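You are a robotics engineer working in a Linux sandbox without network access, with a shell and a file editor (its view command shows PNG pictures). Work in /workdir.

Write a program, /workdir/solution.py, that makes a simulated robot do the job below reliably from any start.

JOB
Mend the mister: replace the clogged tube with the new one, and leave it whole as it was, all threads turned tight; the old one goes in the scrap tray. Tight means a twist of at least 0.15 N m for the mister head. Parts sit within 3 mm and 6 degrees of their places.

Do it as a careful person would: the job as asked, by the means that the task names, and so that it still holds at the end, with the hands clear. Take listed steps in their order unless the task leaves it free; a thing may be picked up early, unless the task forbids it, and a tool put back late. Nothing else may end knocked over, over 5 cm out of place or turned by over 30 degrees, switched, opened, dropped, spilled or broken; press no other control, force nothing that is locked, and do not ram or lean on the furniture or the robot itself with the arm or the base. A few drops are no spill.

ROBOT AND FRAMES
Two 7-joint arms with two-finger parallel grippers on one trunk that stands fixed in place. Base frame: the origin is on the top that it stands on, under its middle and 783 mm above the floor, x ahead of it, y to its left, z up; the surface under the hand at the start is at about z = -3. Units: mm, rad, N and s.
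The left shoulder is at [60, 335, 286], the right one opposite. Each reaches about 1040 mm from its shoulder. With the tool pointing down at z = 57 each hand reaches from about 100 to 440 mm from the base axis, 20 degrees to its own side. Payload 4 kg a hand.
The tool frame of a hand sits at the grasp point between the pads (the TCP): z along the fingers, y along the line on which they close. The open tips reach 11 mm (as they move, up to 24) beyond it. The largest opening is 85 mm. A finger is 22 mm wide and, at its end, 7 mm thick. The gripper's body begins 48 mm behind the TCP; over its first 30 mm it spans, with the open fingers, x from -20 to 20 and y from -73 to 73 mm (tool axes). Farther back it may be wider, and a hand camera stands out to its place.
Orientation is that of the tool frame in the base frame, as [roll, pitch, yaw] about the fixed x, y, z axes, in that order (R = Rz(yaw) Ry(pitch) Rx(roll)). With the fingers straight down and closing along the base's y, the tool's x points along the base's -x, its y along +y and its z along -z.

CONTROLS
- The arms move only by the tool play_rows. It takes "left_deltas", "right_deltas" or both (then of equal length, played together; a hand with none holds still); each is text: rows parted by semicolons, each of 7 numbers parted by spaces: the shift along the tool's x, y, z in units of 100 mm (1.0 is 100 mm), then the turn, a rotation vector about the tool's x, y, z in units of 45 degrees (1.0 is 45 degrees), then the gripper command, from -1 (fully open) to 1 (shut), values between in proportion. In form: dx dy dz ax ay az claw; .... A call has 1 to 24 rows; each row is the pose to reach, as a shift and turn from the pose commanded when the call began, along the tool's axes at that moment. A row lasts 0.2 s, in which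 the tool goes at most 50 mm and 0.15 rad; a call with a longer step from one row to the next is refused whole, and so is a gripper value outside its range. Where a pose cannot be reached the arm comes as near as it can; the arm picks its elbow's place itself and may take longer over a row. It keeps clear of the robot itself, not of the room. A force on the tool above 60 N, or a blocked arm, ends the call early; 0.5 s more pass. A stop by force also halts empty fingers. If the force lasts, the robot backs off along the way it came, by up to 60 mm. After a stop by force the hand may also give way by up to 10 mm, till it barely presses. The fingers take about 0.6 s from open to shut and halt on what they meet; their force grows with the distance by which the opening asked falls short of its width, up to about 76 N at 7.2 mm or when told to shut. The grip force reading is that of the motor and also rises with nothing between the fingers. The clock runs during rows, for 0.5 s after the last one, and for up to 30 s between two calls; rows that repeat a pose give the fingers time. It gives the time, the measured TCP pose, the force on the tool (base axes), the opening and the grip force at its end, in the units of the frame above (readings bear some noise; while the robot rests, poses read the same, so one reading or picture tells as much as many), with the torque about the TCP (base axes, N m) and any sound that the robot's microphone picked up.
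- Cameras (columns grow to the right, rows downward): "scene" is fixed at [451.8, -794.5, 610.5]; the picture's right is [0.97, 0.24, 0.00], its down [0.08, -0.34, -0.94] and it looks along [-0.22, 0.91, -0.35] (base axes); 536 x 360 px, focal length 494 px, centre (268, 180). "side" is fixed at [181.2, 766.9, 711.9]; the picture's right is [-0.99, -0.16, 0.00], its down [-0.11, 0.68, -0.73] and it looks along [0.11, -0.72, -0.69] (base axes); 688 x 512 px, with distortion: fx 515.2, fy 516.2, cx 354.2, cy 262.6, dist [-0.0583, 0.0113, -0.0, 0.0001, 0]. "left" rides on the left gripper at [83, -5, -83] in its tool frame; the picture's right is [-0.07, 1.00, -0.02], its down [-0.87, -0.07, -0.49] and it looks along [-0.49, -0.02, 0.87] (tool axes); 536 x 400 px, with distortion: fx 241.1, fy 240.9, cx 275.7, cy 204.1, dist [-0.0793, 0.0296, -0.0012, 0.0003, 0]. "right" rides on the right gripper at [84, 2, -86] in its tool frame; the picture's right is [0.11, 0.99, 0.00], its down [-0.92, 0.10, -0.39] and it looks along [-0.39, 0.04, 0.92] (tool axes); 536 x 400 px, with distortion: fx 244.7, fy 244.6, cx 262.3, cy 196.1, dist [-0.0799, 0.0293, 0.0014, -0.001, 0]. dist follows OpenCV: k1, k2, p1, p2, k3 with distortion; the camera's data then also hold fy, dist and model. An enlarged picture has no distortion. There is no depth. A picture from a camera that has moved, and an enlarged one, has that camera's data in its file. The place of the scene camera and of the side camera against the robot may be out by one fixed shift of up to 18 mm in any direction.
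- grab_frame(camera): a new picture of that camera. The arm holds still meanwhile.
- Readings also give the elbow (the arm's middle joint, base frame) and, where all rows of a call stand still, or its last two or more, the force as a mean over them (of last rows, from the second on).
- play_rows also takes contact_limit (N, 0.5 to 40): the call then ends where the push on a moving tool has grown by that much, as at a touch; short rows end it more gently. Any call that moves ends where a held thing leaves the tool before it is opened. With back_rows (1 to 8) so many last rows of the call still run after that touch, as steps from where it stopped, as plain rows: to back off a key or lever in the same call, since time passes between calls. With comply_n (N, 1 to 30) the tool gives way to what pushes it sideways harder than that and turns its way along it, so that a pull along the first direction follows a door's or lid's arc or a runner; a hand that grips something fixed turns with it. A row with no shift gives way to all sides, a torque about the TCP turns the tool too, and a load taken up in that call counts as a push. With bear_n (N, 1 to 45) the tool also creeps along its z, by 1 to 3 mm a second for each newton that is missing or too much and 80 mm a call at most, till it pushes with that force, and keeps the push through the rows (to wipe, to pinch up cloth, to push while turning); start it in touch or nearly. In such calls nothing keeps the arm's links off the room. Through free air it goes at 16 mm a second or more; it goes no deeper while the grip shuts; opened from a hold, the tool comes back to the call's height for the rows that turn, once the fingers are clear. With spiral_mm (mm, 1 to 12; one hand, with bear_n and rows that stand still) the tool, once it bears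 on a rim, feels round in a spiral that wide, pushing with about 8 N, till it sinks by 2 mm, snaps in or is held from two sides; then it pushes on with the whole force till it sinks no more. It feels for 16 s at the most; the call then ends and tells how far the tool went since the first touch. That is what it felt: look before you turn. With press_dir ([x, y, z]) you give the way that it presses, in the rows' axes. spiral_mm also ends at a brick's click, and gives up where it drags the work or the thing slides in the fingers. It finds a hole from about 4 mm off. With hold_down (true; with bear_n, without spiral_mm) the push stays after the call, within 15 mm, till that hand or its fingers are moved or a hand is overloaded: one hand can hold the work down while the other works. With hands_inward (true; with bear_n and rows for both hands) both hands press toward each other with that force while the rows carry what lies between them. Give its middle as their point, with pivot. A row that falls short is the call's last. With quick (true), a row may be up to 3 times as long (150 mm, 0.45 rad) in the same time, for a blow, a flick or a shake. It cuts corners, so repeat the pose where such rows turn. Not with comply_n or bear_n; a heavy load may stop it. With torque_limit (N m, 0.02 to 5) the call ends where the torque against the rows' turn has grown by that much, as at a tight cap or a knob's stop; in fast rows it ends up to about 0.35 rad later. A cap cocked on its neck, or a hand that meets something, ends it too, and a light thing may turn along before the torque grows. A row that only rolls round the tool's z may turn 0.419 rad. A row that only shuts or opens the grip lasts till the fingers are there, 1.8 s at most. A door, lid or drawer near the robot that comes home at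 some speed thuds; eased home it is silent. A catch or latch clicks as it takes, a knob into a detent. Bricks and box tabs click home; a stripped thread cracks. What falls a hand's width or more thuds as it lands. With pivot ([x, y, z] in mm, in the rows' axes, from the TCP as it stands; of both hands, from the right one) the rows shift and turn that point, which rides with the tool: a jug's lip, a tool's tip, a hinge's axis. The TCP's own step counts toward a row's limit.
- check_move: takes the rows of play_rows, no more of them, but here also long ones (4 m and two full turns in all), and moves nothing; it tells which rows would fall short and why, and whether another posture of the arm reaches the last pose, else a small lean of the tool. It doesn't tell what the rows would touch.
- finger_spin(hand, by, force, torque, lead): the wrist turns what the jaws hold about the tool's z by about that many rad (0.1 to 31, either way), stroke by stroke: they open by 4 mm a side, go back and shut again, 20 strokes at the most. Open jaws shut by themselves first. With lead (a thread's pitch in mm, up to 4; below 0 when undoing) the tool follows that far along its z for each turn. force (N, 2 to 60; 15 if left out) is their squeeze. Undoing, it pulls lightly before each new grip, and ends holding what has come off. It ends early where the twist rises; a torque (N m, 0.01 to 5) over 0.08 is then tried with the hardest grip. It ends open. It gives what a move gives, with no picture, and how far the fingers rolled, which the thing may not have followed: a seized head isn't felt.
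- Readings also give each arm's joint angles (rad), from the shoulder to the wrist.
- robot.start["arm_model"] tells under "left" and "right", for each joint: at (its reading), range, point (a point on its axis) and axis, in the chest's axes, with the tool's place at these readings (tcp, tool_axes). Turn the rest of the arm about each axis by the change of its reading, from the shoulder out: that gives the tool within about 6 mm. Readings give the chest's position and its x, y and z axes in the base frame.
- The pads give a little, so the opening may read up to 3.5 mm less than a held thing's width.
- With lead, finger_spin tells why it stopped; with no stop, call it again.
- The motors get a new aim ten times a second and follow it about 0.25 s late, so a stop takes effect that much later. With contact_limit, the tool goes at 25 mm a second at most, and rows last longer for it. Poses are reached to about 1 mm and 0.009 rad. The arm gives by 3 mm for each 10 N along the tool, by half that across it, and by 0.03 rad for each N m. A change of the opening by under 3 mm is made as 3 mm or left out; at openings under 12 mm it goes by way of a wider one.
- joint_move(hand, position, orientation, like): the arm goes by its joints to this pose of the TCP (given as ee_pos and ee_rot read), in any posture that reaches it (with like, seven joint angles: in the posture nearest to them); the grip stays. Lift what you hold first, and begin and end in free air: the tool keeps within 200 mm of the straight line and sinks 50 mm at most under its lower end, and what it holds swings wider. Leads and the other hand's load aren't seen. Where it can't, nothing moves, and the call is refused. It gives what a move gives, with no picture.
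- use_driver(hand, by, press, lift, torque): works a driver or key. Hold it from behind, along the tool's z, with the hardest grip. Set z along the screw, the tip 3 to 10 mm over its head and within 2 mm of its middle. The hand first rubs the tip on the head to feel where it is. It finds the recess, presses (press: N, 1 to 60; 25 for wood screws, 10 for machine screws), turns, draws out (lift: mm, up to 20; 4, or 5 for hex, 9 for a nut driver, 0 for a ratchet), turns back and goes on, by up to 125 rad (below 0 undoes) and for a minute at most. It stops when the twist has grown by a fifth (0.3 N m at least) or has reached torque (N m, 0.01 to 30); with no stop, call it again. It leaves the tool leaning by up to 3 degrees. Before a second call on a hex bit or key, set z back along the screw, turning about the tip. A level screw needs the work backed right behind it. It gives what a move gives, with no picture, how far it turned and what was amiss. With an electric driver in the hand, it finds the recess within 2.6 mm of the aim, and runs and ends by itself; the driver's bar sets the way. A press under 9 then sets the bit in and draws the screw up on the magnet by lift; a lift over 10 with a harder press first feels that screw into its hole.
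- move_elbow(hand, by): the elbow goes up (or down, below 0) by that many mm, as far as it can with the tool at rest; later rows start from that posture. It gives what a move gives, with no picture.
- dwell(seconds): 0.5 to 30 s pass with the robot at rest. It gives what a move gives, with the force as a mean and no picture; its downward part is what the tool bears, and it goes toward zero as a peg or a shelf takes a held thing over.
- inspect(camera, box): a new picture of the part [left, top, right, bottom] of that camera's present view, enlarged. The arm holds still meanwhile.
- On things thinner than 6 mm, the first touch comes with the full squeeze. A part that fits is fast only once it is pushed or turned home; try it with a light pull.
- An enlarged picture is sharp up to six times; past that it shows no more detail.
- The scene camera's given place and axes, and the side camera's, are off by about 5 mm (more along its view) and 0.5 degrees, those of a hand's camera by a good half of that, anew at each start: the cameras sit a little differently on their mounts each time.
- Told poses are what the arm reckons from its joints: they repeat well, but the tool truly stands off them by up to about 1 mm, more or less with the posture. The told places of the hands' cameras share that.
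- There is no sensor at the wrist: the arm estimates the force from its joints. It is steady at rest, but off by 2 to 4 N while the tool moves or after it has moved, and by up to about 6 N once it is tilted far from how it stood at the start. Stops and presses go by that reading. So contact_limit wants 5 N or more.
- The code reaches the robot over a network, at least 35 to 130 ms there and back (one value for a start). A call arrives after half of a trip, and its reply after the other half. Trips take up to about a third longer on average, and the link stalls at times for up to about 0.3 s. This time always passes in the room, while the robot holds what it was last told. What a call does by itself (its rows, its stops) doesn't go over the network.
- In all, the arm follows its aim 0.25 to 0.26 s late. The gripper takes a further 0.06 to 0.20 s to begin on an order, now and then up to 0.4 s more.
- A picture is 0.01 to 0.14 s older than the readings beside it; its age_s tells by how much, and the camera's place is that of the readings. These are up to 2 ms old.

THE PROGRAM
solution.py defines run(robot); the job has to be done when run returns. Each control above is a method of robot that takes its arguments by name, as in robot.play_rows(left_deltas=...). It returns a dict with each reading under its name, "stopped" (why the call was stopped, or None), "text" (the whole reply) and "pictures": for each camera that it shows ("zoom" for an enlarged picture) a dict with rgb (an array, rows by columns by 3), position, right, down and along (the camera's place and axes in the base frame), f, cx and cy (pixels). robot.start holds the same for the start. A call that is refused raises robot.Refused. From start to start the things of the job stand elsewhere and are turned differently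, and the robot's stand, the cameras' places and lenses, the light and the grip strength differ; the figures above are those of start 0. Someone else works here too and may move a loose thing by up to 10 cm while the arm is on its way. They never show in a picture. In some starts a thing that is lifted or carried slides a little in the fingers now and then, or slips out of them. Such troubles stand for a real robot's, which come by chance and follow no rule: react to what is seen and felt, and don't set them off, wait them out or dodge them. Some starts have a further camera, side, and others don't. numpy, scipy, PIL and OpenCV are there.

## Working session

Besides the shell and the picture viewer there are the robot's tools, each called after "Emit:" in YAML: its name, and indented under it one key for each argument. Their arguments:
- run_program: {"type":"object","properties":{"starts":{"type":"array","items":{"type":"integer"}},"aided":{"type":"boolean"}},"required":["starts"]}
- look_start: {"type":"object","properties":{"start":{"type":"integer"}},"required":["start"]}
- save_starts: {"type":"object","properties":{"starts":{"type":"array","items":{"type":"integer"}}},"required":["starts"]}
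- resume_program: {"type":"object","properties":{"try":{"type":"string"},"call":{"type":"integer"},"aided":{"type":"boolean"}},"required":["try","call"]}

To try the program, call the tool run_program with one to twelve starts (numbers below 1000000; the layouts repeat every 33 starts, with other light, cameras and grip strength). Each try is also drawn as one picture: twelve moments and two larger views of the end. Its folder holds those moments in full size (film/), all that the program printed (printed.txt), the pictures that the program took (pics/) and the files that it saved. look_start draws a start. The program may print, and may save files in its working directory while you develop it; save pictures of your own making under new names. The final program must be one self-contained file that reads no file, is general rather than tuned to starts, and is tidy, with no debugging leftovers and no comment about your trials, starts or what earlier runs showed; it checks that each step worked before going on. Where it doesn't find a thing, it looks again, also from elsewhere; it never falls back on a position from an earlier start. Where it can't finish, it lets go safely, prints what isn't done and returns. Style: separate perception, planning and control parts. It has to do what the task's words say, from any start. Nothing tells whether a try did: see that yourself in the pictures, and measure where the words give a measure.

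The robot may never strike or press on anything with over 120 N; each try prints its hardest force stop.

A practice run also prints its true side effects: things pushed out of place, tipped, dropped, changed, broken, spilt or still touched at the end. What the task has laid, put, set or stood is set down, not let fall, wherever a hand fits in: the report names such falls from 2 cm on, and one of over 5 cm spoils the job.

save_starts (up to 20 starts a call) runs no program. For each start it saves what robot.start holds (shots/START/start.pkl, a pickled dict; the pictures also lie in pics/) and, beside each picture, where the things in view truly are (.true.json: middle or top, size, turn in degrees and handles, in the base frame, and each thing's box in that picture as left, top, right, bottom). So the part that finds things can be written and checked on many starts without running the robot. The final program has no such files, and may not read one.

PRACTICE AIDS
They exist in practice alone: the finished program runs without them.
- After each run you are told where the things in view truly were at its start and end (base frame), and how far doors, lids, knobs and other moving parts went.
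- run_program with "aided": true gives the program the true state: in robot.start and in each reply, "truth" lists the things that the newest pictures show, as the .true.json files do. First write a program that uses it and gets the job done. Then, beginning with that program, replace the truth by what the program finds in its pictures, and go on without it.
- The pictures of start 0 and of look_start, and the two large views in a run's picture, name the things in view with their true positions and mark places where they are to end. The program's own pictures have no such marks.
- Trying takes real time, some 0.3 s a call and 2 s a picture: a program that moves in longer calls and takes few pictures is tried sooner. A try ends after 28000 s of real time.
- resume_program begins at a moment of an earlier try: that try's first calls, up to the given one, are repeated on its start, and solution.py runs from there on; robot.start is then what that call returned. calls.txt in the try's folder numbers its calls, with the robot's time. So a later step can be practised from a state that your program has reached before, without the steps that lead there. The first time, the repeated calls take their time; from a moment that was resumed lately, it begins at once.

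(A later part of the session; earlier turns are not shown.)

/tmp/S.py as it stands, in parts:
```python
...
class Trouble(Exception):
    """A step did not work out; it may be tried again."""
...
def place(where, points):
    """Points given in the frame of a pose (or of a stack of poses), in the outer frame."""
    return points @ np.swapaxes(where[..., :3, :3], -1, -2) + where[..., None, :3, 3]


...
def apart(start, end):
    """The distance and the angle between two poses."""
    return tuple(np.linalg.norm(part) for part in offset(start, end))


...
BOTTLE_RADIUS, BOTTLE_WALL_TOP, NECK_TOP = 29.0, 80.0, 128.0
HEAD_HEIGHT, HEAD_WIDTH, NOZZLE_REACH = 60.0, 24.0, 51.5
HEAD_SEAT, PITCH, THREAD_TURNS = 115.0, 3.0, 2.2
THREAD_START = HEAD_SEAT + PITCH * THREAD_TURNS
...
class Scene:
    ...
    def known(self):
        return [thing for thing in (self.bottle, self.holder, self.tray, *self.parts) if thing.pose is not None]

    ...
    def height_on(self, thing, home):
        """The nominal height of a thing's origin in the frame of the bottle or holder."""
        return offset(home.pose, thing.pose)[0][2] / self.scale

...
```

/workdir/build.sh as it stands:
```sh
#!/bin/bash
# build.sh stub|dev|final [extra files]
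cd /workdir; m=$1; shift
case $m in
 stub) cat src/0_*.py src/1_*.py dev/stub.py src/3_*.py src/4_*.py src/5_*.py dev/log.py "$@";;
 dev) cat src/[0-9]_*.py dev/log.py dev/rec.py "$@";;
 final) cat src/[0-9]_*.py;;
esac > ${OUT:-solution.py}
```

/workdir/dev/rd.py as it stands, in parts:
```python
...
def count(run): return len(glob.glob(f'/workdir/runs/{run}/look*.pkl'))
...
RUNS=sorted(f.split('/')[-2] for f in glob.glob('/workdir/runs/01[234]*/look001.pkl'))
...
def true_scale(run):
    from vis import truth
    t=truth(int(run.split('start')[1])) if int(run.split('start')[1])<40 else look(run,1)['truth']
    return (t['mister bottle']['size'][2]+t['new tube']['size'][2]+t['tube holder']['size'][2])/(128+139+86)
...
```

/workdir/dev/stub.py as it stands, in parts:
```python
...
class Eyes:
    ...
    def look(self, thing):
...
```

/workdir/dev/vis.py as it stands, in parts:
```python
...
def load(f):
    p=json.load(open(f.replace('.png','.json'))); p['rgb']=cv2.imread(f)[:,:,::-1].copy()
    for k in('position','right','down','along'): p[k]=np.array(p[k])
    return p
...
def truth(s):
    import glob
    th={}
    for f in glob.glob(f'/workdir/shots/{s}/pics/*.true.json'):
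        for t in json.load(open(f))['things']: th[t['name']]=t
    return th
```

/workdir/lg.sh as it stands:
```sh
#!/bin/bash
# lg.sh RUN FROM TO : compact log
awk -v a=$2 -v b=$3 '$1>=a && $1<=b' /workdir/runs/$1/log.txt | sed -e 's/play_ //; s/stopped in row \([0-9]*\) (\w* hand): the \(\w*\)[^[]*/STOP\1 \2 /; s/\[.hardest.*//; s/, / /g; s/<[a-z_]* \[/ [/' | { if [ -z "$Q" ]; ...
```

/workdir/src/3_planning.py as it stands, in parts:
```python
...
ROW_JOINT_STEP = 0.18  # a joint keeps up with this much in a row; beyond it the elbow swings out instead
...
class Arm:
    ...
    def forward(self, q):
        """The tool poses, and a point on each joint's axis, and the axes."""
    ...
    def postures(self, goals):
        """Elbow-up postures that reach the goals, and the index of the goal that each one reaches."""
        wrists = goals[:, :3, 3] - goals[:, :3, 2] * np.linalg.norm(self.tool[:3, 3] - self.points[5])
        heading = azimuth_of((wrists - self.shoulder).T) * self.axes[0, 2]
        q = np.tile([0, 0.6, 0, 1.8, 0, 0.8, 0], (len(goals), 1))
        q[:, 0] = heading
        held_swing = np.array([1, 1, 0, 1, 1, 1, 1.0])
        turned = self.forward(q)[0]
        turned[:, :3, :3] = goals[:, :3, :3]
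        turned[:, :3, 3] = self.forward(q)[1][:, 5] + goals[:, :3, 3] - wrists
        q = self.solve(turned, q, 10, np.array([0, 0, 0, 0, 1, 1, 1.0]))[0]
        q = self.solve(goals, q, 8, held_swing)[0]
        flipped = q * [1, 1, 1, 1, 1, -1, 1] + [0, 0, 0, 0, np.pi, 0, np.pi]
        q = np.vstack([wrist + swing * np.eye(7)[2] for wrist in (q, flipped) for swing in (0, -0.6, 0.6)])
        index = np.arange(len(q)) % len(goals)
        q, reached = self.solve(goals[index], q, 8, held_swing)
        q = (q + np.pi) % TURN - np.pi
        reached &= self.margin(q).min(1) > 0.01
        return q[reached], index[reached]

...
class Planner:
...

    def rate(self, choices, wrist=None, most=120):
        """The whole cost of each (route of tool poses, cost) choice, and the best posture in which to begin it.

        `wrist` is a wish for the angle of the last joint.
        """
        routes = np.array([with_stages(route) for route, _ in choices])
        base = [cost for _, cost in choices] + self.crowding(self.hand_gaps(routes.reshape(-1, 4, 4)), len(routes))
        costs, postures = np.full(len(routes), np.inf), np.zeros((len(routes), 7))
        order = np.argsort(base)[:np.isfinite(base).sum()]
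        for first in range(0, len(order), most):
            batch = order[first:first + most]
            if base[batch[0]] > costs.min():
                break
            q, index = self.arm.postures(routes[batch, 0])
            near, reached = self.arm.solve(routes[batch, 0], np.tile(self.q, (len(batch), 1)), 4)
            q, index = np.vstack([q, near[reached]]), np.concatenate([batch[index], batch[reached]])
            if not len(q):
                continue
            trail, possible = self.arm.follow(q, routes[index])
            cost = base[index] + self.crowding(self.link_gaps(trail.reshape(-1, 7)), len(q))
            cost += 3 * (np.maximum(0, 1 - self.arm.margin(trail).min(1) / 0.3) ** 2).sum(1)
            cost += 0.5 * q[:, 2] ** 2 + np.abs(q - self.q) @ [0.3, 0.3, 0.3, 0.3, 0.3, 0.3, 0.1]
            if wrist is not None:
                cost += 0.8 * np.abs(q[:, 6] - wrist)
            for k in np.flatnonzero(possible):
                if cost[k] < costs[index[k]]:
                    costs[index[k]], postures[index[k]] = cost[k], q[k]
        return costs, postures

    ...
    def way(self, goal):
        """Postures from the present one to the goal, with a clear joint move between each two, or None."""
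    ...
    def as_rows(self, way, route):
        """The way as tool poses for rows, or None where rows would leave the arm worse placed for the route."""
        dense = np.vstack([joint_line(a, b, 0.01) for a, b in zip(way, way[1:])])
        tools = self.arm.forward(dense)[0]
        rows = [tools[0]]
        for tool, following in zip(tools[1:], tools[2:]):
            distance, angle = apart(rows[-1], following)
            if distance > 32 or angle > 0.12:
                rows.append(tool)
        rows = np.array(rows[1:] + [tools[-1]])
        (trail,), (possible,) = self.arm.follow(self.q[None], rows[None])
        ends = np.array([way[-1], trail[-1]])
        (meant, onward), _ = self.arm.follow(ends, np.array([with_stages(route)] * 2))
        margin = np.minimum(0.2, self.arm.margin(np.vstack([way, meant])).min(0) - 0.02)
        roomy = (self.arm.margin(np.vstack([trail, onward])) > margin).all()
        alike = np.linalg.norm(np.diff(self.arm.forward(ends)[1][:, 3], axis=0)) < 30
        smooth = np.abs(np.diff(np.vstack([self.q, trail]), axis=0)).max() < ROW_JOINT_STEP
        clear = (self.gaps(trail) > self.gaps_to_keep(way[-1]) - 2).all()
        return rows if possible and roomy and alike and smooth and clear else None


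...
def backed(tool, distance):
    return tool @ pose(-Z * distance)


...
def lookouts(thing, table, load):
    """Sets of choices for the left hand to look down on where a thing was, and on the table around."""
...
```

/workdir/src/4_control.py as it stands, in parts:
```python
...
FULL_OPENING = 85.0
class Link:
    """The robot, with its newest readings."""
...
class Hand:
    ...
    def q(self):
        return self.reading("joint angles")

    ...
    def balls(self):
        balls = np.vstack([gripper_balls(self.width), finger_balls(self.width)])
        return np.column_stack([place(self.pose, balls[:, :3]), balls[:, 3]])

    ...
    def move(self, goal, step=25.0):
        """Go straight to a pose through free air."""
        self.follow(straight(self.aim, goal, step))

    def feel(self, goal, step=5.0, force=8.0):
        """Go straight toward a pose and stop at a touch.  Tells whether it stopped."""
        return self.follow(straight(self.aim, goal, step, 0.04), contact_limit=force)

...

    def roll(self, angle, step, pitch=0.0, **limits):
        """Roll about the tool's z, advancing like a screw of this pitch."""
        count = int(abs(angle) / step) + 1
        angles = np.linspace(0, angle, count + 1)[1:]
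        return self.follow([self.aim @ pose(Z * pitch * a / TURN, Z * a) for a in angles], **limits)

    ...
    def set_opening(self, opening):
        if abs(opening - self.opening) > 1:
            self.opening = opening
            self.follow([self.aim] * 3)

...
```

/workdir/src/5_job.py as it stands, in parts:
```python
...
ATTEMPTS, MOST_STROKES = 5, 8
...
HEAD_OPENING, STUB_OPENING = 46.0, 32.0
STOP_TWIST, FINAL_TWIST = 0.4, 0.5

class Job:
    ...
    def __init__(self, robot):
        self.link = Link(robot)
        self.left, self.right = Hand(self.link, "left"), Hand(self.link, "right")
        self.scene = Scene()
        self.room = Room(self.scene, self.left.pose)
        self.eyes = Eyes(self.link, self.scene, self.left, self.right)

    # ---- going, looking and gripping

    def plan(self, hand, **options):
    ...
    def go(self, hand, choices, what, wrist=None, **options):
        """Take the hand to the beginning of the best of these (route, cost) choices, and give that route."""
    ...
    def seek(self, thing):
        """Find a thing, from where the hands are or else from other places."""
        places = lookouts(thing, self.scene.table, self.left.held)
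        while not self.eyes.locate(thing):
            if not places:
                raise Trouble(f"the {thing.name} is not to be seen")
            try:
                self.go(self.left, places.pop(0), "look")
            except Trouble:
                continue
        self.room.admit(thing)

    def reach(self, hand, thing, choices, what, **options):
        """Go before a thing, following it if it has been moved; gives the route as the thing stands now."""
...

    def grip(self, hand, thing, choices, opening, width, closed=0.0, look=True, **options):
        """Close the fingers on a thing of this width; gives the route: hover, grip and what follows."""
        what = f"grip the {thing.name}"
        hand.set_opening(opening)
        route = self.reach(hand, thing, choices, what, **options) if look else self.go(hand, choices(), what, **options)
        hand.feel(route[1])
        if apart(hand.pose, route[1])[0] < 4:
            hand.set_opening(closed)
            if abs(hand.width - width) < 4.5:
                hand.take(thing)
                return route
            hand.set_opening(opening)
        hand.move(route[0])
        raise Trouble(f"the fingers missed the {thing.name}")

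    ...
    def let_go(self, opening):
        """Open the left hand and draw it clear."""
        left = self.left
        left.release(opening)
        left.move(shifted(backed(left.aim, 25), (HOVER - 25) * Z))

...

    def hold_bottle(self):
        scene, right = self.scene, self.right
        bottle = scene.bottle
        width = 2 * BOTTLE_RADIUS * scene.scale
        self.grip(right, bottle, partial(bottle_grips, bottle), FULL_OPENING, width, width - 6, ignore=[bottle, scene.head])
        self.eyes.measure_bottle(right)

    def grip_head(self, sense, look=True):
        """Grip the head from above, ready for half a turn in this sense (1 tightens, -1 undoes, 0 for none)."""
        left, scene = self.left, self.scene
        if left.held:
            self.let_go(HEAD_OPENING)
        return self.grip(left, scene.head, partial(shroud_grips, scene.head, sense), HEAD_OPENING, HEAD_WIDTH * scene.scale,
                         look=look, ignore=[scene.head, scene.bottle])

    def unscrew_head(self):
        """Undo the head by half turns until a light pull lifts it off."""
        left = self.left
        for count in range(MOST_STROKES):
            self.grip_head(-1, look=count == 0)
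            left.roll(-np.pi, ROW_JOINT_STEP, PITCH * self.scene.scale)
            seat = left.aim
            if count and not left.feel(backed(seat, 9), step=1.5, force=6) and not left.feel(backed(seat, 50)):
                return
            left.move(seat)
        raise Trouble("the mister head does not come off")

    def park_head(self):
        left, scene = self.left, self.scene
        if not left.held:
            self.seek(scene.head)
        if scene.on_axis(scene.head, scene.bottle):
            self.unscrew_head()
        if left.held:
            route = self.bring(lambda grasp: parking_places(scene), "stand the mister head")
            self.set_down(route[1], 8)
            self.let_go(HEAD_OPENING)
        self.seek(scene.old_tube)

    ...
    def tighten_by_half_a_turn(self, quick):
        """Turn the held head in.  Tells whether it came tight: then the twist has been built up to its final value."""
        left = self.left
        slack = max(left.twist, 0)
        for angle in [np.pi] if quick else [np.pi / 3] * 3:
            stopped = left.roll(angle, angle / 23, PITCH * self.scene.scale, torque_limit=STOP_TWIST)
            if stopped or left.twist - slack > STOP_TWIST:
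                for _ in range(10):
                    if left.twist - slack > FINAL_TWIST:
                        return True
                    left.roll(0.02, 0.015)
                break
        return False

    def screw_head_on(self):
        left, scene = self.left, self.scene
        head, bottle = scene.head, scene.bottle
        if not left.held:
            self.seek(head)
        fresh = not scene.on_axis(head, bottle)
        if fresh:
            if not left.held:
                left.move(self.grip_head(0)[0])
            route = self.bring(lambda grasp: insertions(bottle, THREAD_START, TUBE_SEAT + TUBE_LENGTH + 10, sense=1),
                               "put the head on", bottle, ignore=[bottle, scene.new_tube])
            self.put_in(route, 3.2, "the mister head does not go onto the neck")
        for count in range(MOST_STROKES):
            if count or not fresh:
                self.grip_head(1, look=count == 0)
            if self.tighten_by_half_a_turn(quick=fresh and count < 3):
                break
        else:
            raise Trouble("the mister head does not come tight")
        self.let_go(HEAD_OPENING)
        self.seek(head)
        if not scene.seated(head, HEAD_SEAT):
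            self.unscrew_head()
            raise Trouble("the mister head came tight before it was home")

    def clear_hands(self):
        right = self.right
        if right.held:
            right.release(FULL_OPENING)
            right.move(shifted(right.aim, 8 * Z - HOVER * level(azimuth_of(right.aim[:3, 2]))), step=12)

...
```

```bash
cd /workdir && python - <<'EOF'
import sys; sys.path.insert(0,'dev')
from rd import *
for run in [r for r in RUNS if r[:3] in('013','014')]:
    out=[];y0=None;last=None
    for n in range(1,count(run)+1):
        d=pickle.load(open(f'runs/{run}/look{n:03d}.pkl','rb')); t=d['truth']['mister bottle']
        if y0 is None: y0=t['yaw']; z0=t['centre'][2]
        cur=(t['centre'][2]-z0,(t['yaw']-y0+180)%360-180,t['tilt'])
        if cur!=last: out.append('%d%s z%d y%d t%d'%(n,d['thing'][:3],*cur))
        last=cur
    print(run[4:],'g%.0f w%.1f/%.1f'%(d['readings']['right_gripper_force'],d['readings']['right_grip_width'],58*true_scale(run)),' | '.join(out[1:]))
EOF
W=170 ./lg.sh 014_start12 28 80 | grep -v "travel\|settle\|let_go"
```

```text
start1 g22 w51.5/53.9 3bot z0 y-1 t0 | 5mis z5 y-1 t0 | 13new z3 y-1 t0 | 16mis z1 y-2 t0
start10 g22 w50.0/53.4 5mis z7 y2 t2 | 13new z4 y2 t1 | 14new z2 y2 t1 | 16new z3 y2 t1 | 17new z0 y2 t1 | 20mis z0 y3 t1 | 21mis z0 y3 t0
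start11 g35 w55.2/56.0 5mis z3 y-2 t1 | 13new z1 y-2 t1 | 16mis z0 y-2 t1 | 17mis z0 y-5 t0
start3 g18 w54.7/56.7 5mis z1 y0 t0 | 13new z0 y0 t0 | 16mis z6 y-1 t1 | 18mis z60 y-6 t13
start4 g40 w58.9/59.8 5mis z9 y-1 t1 | 13new z5 y-1 t1 | 14new z1 y-1 t0 | 17mis z0 y-1 t0
start7 g43 w60.8/61.1 3bot z0 y1 t0 | 5mis z7 y1 t1 | 11new z7 y1 t0 | 13new z5 y1 t0 | 14new z3 y1 t0 | 17mis z1 y1 t0 | 18mis z0 y1 t0
start8 g20 w52.1/54.7 3bot z0 y-1 t0 | 5mis z7 y-1 t1 | 13new z5 y-1 t0 | 14new z3 y-1 t0 | 17mis z1 y-3 t0
start9 g24 w54.8/57.2 3bot z0 y1 t0 | 5mis z2 y0 t1 | 13new z1 y0 t1 | 16mis z1 y0 t0 | 17mis z1 y-7 t0
start12 g20 w57.3/59.3 3bot z1 y-1 t0 | 5mis z6 y-2 t0 | 18mis z4 y-3 t1 | 20bot z16 y-3 t1 | 22mis z14 y-4 t0
start14 g18 w51.5/53.9 3bot z0 y-1 t0 | 5mis z4 y-2 t1 | 14new z2 y-2 t0 | 18mis z0 y107 t0
start16 g27 w60.2/62.1 5mis z5 y1 t0 | 6clo z4 y1 t0 | 7clo z5 y1 t0 | 10clo z4 y1 t0 | 11new z5 y1 t0 | 18mis z0 y0 t1 | 20bot z7 y0 t1 | 22mis z0 y0 t1 | 24bot z9 y0 t1 | 26mis z8 y-1 t0
start22 g26 w52.0/54.7 7mis z4 y0 t0 | 20mis z4 y-1 t0
start3 g19 w54.7/56.7 5mis z5 y0 t1 | 14new z3 y0 t1 | 18mis z4 y-1 t1 | 19mis z6 y-1 t1 | 20mis z6 y-4 t0 | 22bot z14 y-4 t0 | 25mis z14 y-5 t0
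start5 g22 w52.4/55.2 5mis z7 y0 t0 | 14new z5 y0 t0 | 15mis z5 y-1 t0 | 16bot z6 y-1 t0 | 17mis z5 y-1 t0 | 18mis z5 y-2 t1
32 t 42.8 feel<grip<grip_head [13 8.0] L [340.2 202.9 179.1] F [-2.4 -1.1 1.1] Mz 0.08 -0.17 w 46.4 q7 0.2  
33 t 44.4 set_opening<grip<grip_head [3] L [340.1 202.9 179.3] F [-2.3 -1.2 1.5] Mz 0.08 -0.18 w 24.3 q7 0.2  
34 t 48.5 roll<unscrew_head<park_head [18] L [339.2 203.1 180.9] F [-3.0 -1.3 1.8] Mz 0.16 -0.23 w 24.3 q7 -2.5  
35 t 49.3 move<unscrew_head<park_head [1] L [339.5 203.1 180.9] F [-2.0 -0.5 -2.5] Mz 0.05 -0.28 w 24.3 q7 -2.6  
41 t 62.8 feel<grip<grip_head [13 8.0] L [339.9 203.0 180.4] F [-0.1 -0.2 1.0] Mz 0.25 -0.44 w 46.1 q7 0.3  
42 t 64.4 set_opening<grip<grip_head [3] L [339.7 202.9 180.5] F [0.0 -0.3 1.2] Mz 0.26 -0.44 w 24.3 q7 0.3  
43 t 68.5 roll<unscrew_head<park_head [18] L [339.9 202.9 182.6] F [-2.2 -0.9 4.7] Mz 0.18 -0.09 w 24.3 q7 -2.1  
44 t 69.8 feel<unscrew_head<park_head [7 6] L [339.6 203.0 183.0] F [-2.9 -1.6 4.9] Mz 0.06 -0.23 w 24.3 q7 -2.1 STOP3 force ["stopped in row 3 (left hand): the force on 
45 t 70.5 move<unscrew_head<park_head [1] L [339.8 202.7 183.1] F [-0.7 -2.4 -1.6] Mz -0.02 -0.2 w 24.3 q7 -2.2  
52 t 85.0 feel<grip<grip_head [14 8.0] L [339.8 202.4 182.8] F [-1.2 -0.5 -0.3] Mz 0.26 -0.31 w 46.1 q7 0.4  
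53 t 86.6 set_opening<grip<grip_head [3] L [339.6 202.3 182.7] F [-1.3 -0.3 -0.1] Mz 0.25 -0.33 w 24.3 q7 0.4  
54 t 90.8 roll<unscrew_head<park_head [18] L [339.5 202.3 184.6] F [-3.4 0.5 -1.0] Mz 0.03 -0.49 w 24.3 q7 -2.1  
55 t 92.1 feel<unscrew_head<park_head [6 6] L [339.4 202.4 186.2] F [-2.4 1.1 -2.5] Mz 0.08 -0.49 w 24.3 q7 -2.1 STOP4 force ["stopped in row 4 (left hand): the force on 
56 t 92.9 move<unscrew_head<park_head [1] L [339.9 203.1 185.8] F [-2.9 0.9 0.2] Mz -0.05 -0.49 w 24.3 q7 -2.1  
63 t 107.4 feel<grip<grip_head [14 8.0] L [339.7 202.4 186.6] F [-0.8 -0.4 -0.9] Mz 0.23 -0.37 w 46.1 q7 0.3  
64 t 109.0 set_opening<grip<grip_head [3] L [339.7 202.4 186.8] F [-0.7 -0.3 -0.7] Mz 0.23 -0.37 w 24.3 q7 0.3  
65 t 113.1 roll<unscrew_head<park_head [18] L [339.4 202.2 188.2] F [-1.8 -1.3 -0.7] Mz 0.01 -0.18 w 24.3 q7 -2.1  
66 t 114.5 feel<unscrew_head<park_head [6 6] L [339.0 202.7 190.0] F [-3.1 0.6 -0.3] Mz -0.01 -0.29 w 24.3 q7 -2.1 STOP4 force ["stopped in row 4 (left hand): the force o
67 t 115.2 move<unscrew_head<park_head [1] L [339.7 202.5 189.0] F [-1.6 -1.1 1.5] Mz 0.07 -0.04 w 24.3 q7 -2.1  
73 t 128.8 feel<grip<grip_head [13 8.0] L [340.2 201.7 188.5] F [-1.5 -1.3 0.2] Mz 0.19 -0.47 w 46.1 q7 0.4  
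74 t 130.3 set_opening<grip<grip_head [3] L [340.2 201.9 188.4] F [-1.2 -1.1 0.8] Mz 0.18 -0.43 w 24.3 q7 0.4  
75 t 134.5 roll<unscrew_head<park_head [18] L [339.6 202.1 190.1] F [-1.6 0.1 -1.8] Mz 0.06 -0.03 w 24.3 q7 -2.0  
76 t 135.9 feel<unscrew_head<park_head [7 6] L [339.5 202.3 191.6] F [-3.3 -0.4 3.0] Mz 0.05 -0.44 w 24.3 q7 -2.0 STOP4 force ["stopped in row 4 (left hand): the force on
77 t 136.7 move<unscrew_head<park_head [1] L [340.4 202.8 191.1] F [-2.4 3.3 0.1] Mz -0.06 -0.33 w 24.3 q7 -2.0  
```

```bash
cd /workdir && python - <<'EOF'
import sys; sys.path.insert(0,'dev')
from rd import *
for run in ('014_start12','013_start4','014_start14'):
  for n in (3,4,5,13,14,18,20):
    if n>count(run): continue
    d=pickle.load(open(f'runs/{run}/look{n:03d}.pkl','rb')); t=d['truth']['mister bottle']; r=d['readings']
    print(run[4:],n,t['centre'],t['yaw'],r['right_ee_pos'],r['right_ee_rot'],r['right_contact_force'],r['right_grip_width'],r['right_gripper_force'],r['left_grip_width'],r['left_gripper_force'])
EOF
grep -h "^[a-z0-9 ]* r \[" runs/0{05,06,07,08,09,10,11}*/printed.txt | cut -c1-170 | awk 'NR%6==1' | head -12; W=150 ./lg.sh 014_start14 185 300 | grep "roll" | cut -c1-150 | sed 's/roll<tighten_by_half_a_turn<screw_head_on//' | head -34
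```

```text
start12 3 [341.0, 203.0, 64.0] 151.0 [338.9, 197.2, 72.2] [-3.135, -1.358, 1.302] [-0.5, -2.0, -2.6] 57.3 20.1 85.1 0.0
start12 4 [340.0, 203.0, 64.0] 151.0 [338.6, 197.3, 72.2] [-3.133, -1.358, 1.3] [-0.9, -1.9, -2.2] 57.3 19.6 46.4 0.0
start12 5 [341.0, 203.0, 69.0] 150.0 [339.3, 197.6, 77.8] [-3.135, -1.377, 1.302] [-1.9, 0.0, -2.8] 57.3 19.6 24.3 51.2
start12 13 [341.0, 203.0, 69.0] 150.0 [339.3, 197.6, 77.8] [-3.135, -1.377, 1.302] [-2.0, 0.1, -2.6] 57.3 19.9 12.2 50.5
start12 14 [341.0, 203.0, 69.0] 150.0 [339.0, 197.5, 77.3] [-3.133, -1.377, 1.3] [-1.2, 0.0, -3.0] 57.3 19.8 32.3 0.1
start12 18 [342.0, 203.0, 67.0] 149.0 [340.2, 197.1, 75.5] [3.137, -1.375, 1.302] [-0.9, 0.0, -4.5] 57.3 19.1 46.1 0.0
start12 20 [344.0, 206.0, 79.0] 149.0 [341.9, 200.1, 87.9] [-3.096, -1.382, 1.25] [-1.5, 0.1, -5.2] 57.3 19.3 24.3 50.8
start4 3 [280.0, 338.0, 59.0] -161.0 [279.0, 330.7, 67.3] [-3.13, -1.358, 1.47] [-1.0, -1.0, -1.2] 59.2 41.2 85.1 0.0
start4 4 [280.0, 338.0, 59.0] -161.0 [278.8, 330.6, 67.3] [-3.129, -1.358, 1.47] [-1.3, -1.0, -1.4] 59.2 41.9 46.4 0.1
start4 5 [282.0, 340.0, 68.0] -162.0 [280.3, 333.1, 76.4] [3.101, -1.38, 1.524] [-0.5, -1.3, -2.0] 59.2 41.2 24.3 86.3
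start4 13 [282.0, 339.0, 64.0] -162.0 [280.5, 332.4, 72.6] [3.126, -1.372, 1.499] [-0.7, -1.0, -1.9] 59.2 40.7 12.5 85.6
start4 14 [282.0, 338.0, 60.0] -162.0 [280.3, 331.5, 68.7] [3.136, -1.365, 1.489] [-0.8, -1.8, -1.7] 59.2 40.6 32.3 0.0
start4 18 [282.0, 338.0, 59.0] -162.0 [280.9, 331.3, 67.2] [-3.133, -1.361, 1.473] [-0.2, -0.4, -1.1] 58.9 40.5 25.0 85.7
start4 20 [282.0, 338.0, 59.0] -162.0 [280.9, 331.3, 67.2] [-3.133, -1.361, 1.475] [-0.4, -0.6, -1.2] 58.9 40.4 25.0 85.9
start14 3 [323.0, -6.0, 58.0] -163.0 [322.9, -11.6, 70.9] [3.131, -1.293, 1.581] [1.2, -0.2, 2.4] 50.7 15.5 85.0 0.1
start14 4 [323.0, -6.0, 58.0] -163.0 [322.9, -11.6, 70.9] [3.131, -1.293, 1.58] [1.4, 0.0, 2.7] 50.7 14.9 46.4 0.0
start14 5 [323.0, -6.0, 62.0] -164.0 [322.4, -12.1, 73.6] [3.123, -1.297, 1.589] [1.9, 1.0, 2.0] 50.7 14.7 22.2 39.4
start14 13 [323.0, -6.0, 62.0] -164.0 [322.4, -12.1, 73.6] [3.122, -1.297, 1.588] [1.9, 0.8, 1.9] 50.7 14.6 11.3 39.6
start14 14 [323.0, -6.0, 60.0] -164.0 [322.7, -12.4, 72.2] [3.128, -1.293, 1.581] [1.9, -0.2, 1.6] 50.7 13.9 31.6 0.1
start14 18 [324.0, -7.0, 58.0] -55.0 [323.5, -13.3, 70.7] [3.13, -1.292, 1.562] [2.8, 1.9, 0.2] 51.5 17.9 46.0 0.0
      r [309.8, 126.2, 71.2] yaw 1.75 F [-2.2, -1.1, 3.1] M [0.9, 0.08, -0.25] w 61.9 g 29.0 q7 0.204 []
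    r [311.2, 126.5, 70.3] yaw 1.74 F [0.3, 0.7, 0.1] M [0.3, 0.15, 0.17] w 61.9 g 28.4 q7 0.199 []
   r [313.1, 127.0, 70.4] yaw 1.73 F [-3.3, 0.6, -1.9] M [0.32, -0.15, -0.93] w 61.9 g 29.2 q7 0.237 []
186 t 287.5  [24 0.4] L [323.3 -7.9 170.4] F [-0.9 0.6 -0.9] Mz -0.1 -0.16 w 22.2 q7 2.7  
193 t 310.6  [24 0.4] L [323.7 -7.6 169.0] F [0.2 0.5 0.3] Mz -0.1 0.07 w 22.2 q7 2.5  
201 t 331.5  [24 0.4] L [323.6 -7.1 167.5] F [-0.1 -1.1 -1.2] Mz 0.02 -0.03 w 22.2 q7 0.7  
202 t 337.0  [24 0.4] L [323.8 -7.7 167.1] F [-0.8 1.4 -0.2] Mz -0.11 -0.48 w 22.2 q7 1.6  
203 t 342.8  [24 0.4] L [323.6 -7.7 166.7] F [-1.1 -0.8 -0.1] Mz -0.02 -0.2 w 22.2 q7 2.5  
211 t 363.7  [24 0.4] L [323.3 -7.4 166.0] F [0.6 1.5 -0.3] Mz 0.03 -0.25 w 22.2 q7 0.7  
212 t 369.1  [24 0.4] L [323.5 -7.4 165.5] F [0.5 0.8 -0.8] Mz 0.03 -0.26 w 22.2 q7 1.6  
213 t 372.1  [24 0.4] L [323.9 -7.7 165.6] F [0.2 0.6 -1.3] Mz -0.13 -0.13 w 22.2 q7 1.9 STOP12 torque ['stop
214 t 373.1  [2] L [324.4 -7.7 165.7] F [-0.1 0.2 -0.6] Mz 0.0 -0.22 w 22.2 q7 2.0  
215 t 374.1  [2] L [324.4 -7.7 165.6] F [0.6 0.9 -1.2] Mz 0.09 -0.25 w 22.2 q7 2.0  
216 t 375.1  [2] L [324.8 -8.0 165.5] F [0.2 -0.3 -0.7] Mz 0.45 -0.44 w 22.2 q7 2.0  
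217 t 376.1  [2] L [324.7 -7.7 165.6] F [1.0 -0.3 -1.4] Mz 0.52 -0.6 w 22.2 q7 2.0  
218 t 377.1  [2] L [324.9 -8.1 165.6] F [0.4 -1.4 -0.7] Mz 0.53 -0.62 w 22.2 q7 2.0  
219 t 378.1  [2] L [324.7 -7.7 165.6] F [1.3 -2.2 -0.9] Mz 0.47 -0.63 w 22.2 q7 2.0  
220 t 379.1  [2] L [324.5 -7.9 165.6] F [2.1 -0.7 -1.0] Mz 0.48 -0.55 w 22.2 q7 2.0  
221 t 380.1  [2] L [324.7 -8.1 165.6] F [0.8 -1.6 -1.2] Mz 0.48 -0.55 w 22.2 q7 2.1  
222 t 381.1  [2] L [324.7 -7.9 165.6] F [1.4 -1.8 -0.8] Mz 0.48 -0.55 w 22.2 q7 2.1  
223 t 382.2  [2] L [324.5 -7.9 165.6] F [2.3 -1.1 -0.5] Mz 0.48 -0.36 w 22.2 q7 2.1  
231 t 405.4  [24 0.4] L [324.9 -7.9 165.8] F [-0.4 0.2 -0.9] Mz 0.5 -0.75 w 22.2 q7 0.3  
232 t 410.8  [24 0.4] L [324.6 -7.6 165.5] F [-0.4 2.1 2.3] Mz 0.54 -0.7 w 22.2 q7 1.2  
233 t 416.4  [24 0.4] L [324.1 -8.1 165.4] F [-1.3 1.1 3.2] Mz 0.52 -0.85 w 22.2 q7 2.1  
241 t 438.4  [24 0.4] L [324.9 -8.5 165.2] F [-0.4 2.0 0.0] Mz 0.6 -0.71 w 22.2 q7 0.3  
```

```bash
cd /workdir && df -h . | tail -1 && python - <<'EOF'
f='src/3_planning.py'; s=open(f).read()
s=s.replace("for swing in (0, -0.6, 0.6)]","for swing in (0, -0.3, 0.3, -0.7, 0.7)]")
s=s.replace("cost += 0.5 * q[:, 2] ** 2 + np.abs","cost += 1.2 * (trail[..., 2] ** 2).max(1) + np.abs")
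s=s.replace("alike = np.linalg.norm(np.diff(self.arm.forward(ends)[1][:, 3], axis=0)) < 30","alike = np.abs(trail[-1] - way[-1]).max() < 0.15")
s=s.replace("most=120","most=80")
open(f,'w').write(s)
f='src/4_control.py'; s=open(f).read()
s=s.replace('''    def roll(self, angle''','''    def return_to(self, goal):
        """Go back to a pose from which the hand has given way."""
        distance, angle = apart(self.pose, goal)
        if distance > 1.2 or angle > 0.015:
            self.aim = self.pose
            self.move(goal, step=3)

    def roll(self, angle''')
open(f,'w').write(s)
f='src/5_job.py'; s=open(f).read()
s=s.replace("STOP_TWIST, FINAL_TWIST = 0.4, 0.5","STOP_TWIST, FINAL_TWIST = 0.35, 0.5")
s=s.replace('''self.scene, self.left, self.right)

''','''self.scene, self.left, self.right)
        self.hold = None

''',1)
s=s.replace('''        places = lookouts(thing, self.scene.table, self.left.held)
''','''        if self.right.held:
            self.right.return_to(self.hold)
        places = lookouts(thing, self.scene.table, self.left.held)
''')
s=s.replace("opening, width, closed=0.0, look=True, **options)","opening, width, **options)").replace('''        what = f"grip the {thing.name}"
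''','').replace("route = self.reach(hand, thing, choices, what, **options) if look else self.go(hand, choices(), what, **options)",'route = self.reach(hand, thing, choices, f"grip the {thing.name}", **options)').replace("hand.set_opening(closed)","hand.set_opening(0)")
a=s.index("    def hold_bottle"); b=s.index("    def park_head")
s=s[:a]+'''    def hold_bottle(self):
        scene, bottle = self.scene, self.scene.bottle
        self.grip(self.right, bottle, partial(bottle_grips, bottle), FULL_OPENING, 2 * BOTTLE_RADIUS * scene.scale - 1.5,
                  ignore=[bottle, scene.head])
        self.hold = self.right.pose
        self.seek(scene.head)

    def grip_head(self, sense):
        """Grip the head from above, ready for half a turn in this sense (1 tightens, -1 undoes, 0 for none)."""
        left, scene = self.left, self.scene
        if left.held:
            self.let_go(HEAD_OPENING)
        return self.grip(left, scene.head, partial(shroud_grips, scene.head, sense), HEAD_OPENING, HEAD_WIDTH * scene.scale,
                         ignore=[scene.head, scene.bottle, *scene.tubes])

    def unscrew_head(self):
        """Undo the head by half turns until a light pull lifts it off."""
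        left = self.left
        for count in range(MOST_STROKES):
            self.grip_head(-1)
            left.roll(-np.pi, ROW_JOINT_STEP, PITCH * self.scene.scale)
            if count > 3 or self.scene.height_on(self.scene.head, self.scene.bottle) > THREAD_START - 2:
                seat = left.aim
                if not left.feel(backed(seat, 9), step=1.5, force=6) and not left.feel(backed(seat, 50)):
                    return
                left.feel(seat, step=1.5)
        raise Trouble("the mister head does not come off")

'''+s[b:]
a=s.index("        slack = max(left.twist, 0)"); b=s.index("    def screw_head_on")
s=s[:a]+'''        slack = np.clip(left.twist, 0, 0.2)
        for angle in [np.pi] if quick else [np.pi / 3] * 3:
            stopped = left.roll(angle, angle / 23, PITCH * self.scene.scale, torque_limit=STOP_TWIST)
            if stopped or left.twist - slack > STOP_TWIST:
                for _ in range(10):
                    if left.twist - slack < FINAL_TWIST:
                        left.roll(0.02, 0.015)
                if left.twist - slack > STOP_TWIST:
                    return True
        return False

'''+s[b:]
s=s.replace("self.grip_head(1, look=count == 0)","self.grip_head(1)")
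s=s.replace('''        if right.held:
            right.release''','''        if right.held:
            right.return_to(self.hold)
            right.release''')
open(f,'w').write(s)
EOF
cat > dev/rec.py <<'EOF'

# ===== look recorder (development)
import pickle, time
_TN = {'bottle': 'mister bottle'}
_call2 = Link.call
def _keeping(self, control, **a):
    r = _call2(self, control, **a)
    if control == 'grab_frame':
        if a['camera'] == 'left': self.pics, self.truth = {}, {}
        self.pics[a['camera']] = r['pictures'][a['camera']]
        self.truth.update({t['name']: t for t in r.get('truth') or []})
    return r
Link.call = _keeping
def _note(*a): print(*a, file=open('see.txt', 'a'))
def _wrap(name):
    inner = getattr(Eyes, name)
    def outer(self, arg):
        thing = getattr(arg, 'held', arg); fresh = self.readings is not self.link.readings
        t = time.process_time(); self.look()
        if fresh:
            self.count = getattr(self, 'count', 0) + 1; left, right = self.hands
            pickle.dump(dict(thing=thing.name, pics={c: dict(p, rgb=cv2.imencode('.png', p['rgb'])[1]) for c, p in self.link.pics.items()}, truth=self.link.truth,
                             readings={k: v for k, v in self.link.readings.items() if k not in ('pictures', 'truth')}, held=left.held and left.held.name, grasp=left.grasp, holding=bool(right.held),
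                             belief={t.name: t.pose for t in self.scene.known()}, scale=self.scene.scale, tray=self.scene.tray.scale, table=self.scene.table,
                             cal=[np.median(c, 0) for c in self.calibrations.values()]), open('look%03d.pkl' % self.count, 'wb'))
        self.notes = []; r = inner(self, arg)
        _note('L%d c%d' % (self.count, self.link.n), name[:5], thing.name, r, '%.0fs' % (time.process_time() - t), '|', ' | '.join(self.notes))
        return r
    setattr(Eyes, name, outer)
_wrap('locate'); _wrap('check_grasp')
_best, _believe = Eyes.best_of, Eyes.believe
def _best_of(self, thing, guesses):
    g = _best(self, thing, guesses)
    if guesses: self.notes.append('%s*%d %.2f/%d' % (thing.name.split()[-1] if 'tube' != thing.name[-4:] else thing.name[:3], len(guesses), g.evidence, g.seen))
    return g
def _believed(self, thing, guess):
    if thing.pose is not None: self.notes[-1] += ' d%.1f' % np.linalg.norm(guess.balls(guess.pose)[:, :3] - thing.balls(thing.pose)[:, :3], axis=1).max()
    else: self.notes[-1] += ' new'
    t = self.link.truth.get(_TN.get(thing.name, thing.name))
    if t:
        c = place(guess.pose, np.array([[14.75, 0, 30] if thing is self.scene.head else [0, 0, thing.shape.corners[:, 2].max() / 2]]) * guess.scale)[0]
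        self.notes[-1] += ' E%.1f' % np.linalg.norm(c - t['centre'])
    if thing is self.scene.bottle: self.notes[-1] += ' s%.3f' % guess.scale
    _believe(self, thing, guess)
Eyes.best_of, Eyes.believe = _best_of, _believed
EOF
python dev/fake.py "range(33)" 2>&1 | tail -14 | cut -c1-300; ./build.sh dev; python -c "import solution"
```

```text
/dev/vda        252G  2.6G   79G   4% /
33 runs 0 with trouble 0 failed
t [343.  367.  374.6 382. ]; cpu [ 8. 10. 11. 14.]; swings [13. 19. 20. 24.]; drop [11. 18. 24. 30.]; Counter({'[38,': 18, '[50,': 10, '[65,': 2, '[-38,': 2, '[-65,': 1})
```

Emit:
run_program:
  starts: [3,14]
  aided: true

```text
start 3: the program ran to its end; ended at 435 s after 207 calls; force stops 0; side effects: none; picture: runs/015_start3/film.png
truly, at the start (base frame, mm): mister bottle middle [340.0, 193.0, 55.0], turned -178.0 degrees; new tube middle [283.0, 321.0, 67.0], turned -46.0 degrees; mister head middle [327.0, 189.0, 136.0], turned 16.0 degrees; scrap top [188.0, 323.0, -3.0], turned -84.0 degrees; iron rest middle [324.0, -101.0, 6.0], turned -81.0 degrees; tube holder middle [283.0, 321.0, 35.0], turned -126.0 degrees; white napkin middle [540.0, 249.0, -7.0], its own corners [[323.0, 394.0, -6.0], [396.0, 55.0, -7.0], [734.0, 113.0, -6.0], [663.0, 453.0, -6.0]], 100% lying open; scrap tray middle [188.0, 323.0, 7.0], turned -84.0 degrees; cream shawl middle [643.0, -240.0, 78.0], its own corners [[499.0, -105.0, 76.0], [543.0, -411.0, 76.0], [548.0, -408.0, 82.0], [504.0, -106.0, 82.0]], 28% lying open; maroon wrap middle [623.0, -261.0, 58.0], its own corners [[484.0, -107.0, 54.0], [538.0, -463.0, 55.0], [542.0, -456.0, 59.0], [489.0, -108.0, 59.0]], 29% lying open; green scarf middle [617.0, -259.0, 45.0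], its own corners [[478.0, -107.0, 42.0], [530.0, -449.0, 43.0], [535.0, -446.0, 45.0], [484.0, -108.0, 44.0]], 28% lying open
truly, at the end (base frame, mm): mister bottle middle [338.0, 190.0, 55.0], turned -176.0 degrees; new tube middle [338.0, 190.0, 71.0], turned -74.0 degrees; mister head middle [344.0, 203.0, 135.0], turned -113.0 degrees; clogged tube middle [187.0, 339.0, 7.0], turned -171.0 degrees; scrap top [188.0, 323.0, -3.0], turned -84.0 degrees; tube holder middle [283.0, 321.0, 35.0], turned -126.0 degrees; iron rest middle [324.0, -101.0, 6.0], turned -81.0 degrees; scrap tray middle [188.0, 323.0, 7.0], turned -84.0 degrees; white napkin middle [540.0, 249.0, -7.0], its own corners [[323.0, 394.0, -6.0], [396.0, 55.0, -7.0], [734.0, 113.0, -6.0], [663.0, 453.0, -6.0]], 100% lying open
Done: the new tube is in, the head is tight and the clogged tube lies in the scrap tray.

start 14: the program ran to its end; ended at 890 s after 457 calls; force stops 0; side effects: none; picture: runs/015_start14/film.png
truly, at the start (base frame, mm): mister bottle middle [323.0, -6.0, 58.0], turned -162.0 degrees; new tube middle [380.0, 119.0, 69.0], turned -90.0 degrees; mister head middle [316.0, -17.0, 135.0], turned 58.0 degrees; scrap top [246.0, 253.0, 3.0], turned -85.0 degrees; tube holder middle [380.0, 119.0, 39.0], turned -90.0 degrees; iron rest middle [249.0, -195.0, 13.0], turned -102.0 degrees; scrap tray middle [246.0, 253.0, 14.0], turned -85.0 degrees; white napkin middle [573.0, 58.0, 0.0], its own corners [[421.0, 270.0, 0.0], [370.0, -74.0, -1.0], [708.0, -137.0, 0.0], [759.0, 206.0, 0.0]], 100% lying open
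truly, at the end (base frame, mm): mister bottle middle [322.0, -10.0, 58.0], turned -163.0 degrees; new tube middle [322.0, -10.0, 73.0], turned -133.0 degrees; mister head middle [311.0, -18.0, 140.0], turned 35.0 degrees; clogged tube middle [257.0, 268.0, 12.0], turned -179.0 degrees; scrap top [246.0, 253.0, 3.0], turned -85.0 degrees; iron rest middle [249.0, -195.0, 13.0], turned -102.0 degrees; tube holder middle [380.0, 119.0, 39.0], turned -90.0 degrees; white napkin middle [573.0, 58.0, 0.0], its own corners [[421.0, 270.0, 0.0], [370.0, -74.0, -1.0], [708.0, -137.0, 0.0], [759.0, 206.0, 0.0]], 100% lying open; scrap tray middle [246.0, 253.0, 14.0], turned -85.0 degrees; green scarf middle [469.0, -445.0, 51.0], its own corners [[392.0, -255.0, 48.0], [321.0, -593.0, 49.0], [326.0, -591.0, 51.0], [397.0, -257.0, 51.0]], 28% lying open; cream shawl middle [499.0, -436.0, 84.0], its own corners [[412.0, -260.0, 82.0], [346.0, -562.0, 82.0], [352.0, -561.0, 88.0], [416.0, -262.0, 88.0]], 28% lying open; maroon wrap middle [473.0, -449.0, 64.0], its own corners [[397.0, -256.0, 60.0], [324.0, -609.0, 61.0], [330.0, -604.0, 66.0], [402.0, -259.0, 65.0]], 29% lying open; striped towel middle [487.0, -450.0, 37.0], its own corners [[398.0, -251.0, 33.0], [326.0, -597.0, 34.0], [331.0, -599.0, 40.0], [403.0, -254.0, 39.0]], 27% lying open; navy towel middle [501.0, -443.0, 13.0], its own corners [[414.0, -247.0, 9.0], [345.0, -584.0, 9.0], [350.0, -586.0, 16.0], [419.0, -250.0, 16.0]], 28% lying open
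Trying to screw the head on tight: the mister head does not go onto the neck.
Trying to screw the head on tight: the mister head does not go onto the neck.
Trying to screw the head on tight: the mister head came tight before it was home.
Trying to screw the head on tight: the mister head came tight before it was home.
Trying to screw the head on tight: the mister head does not go onto the neck.
Not done: screw the head on tight; let go of the bottle.
```

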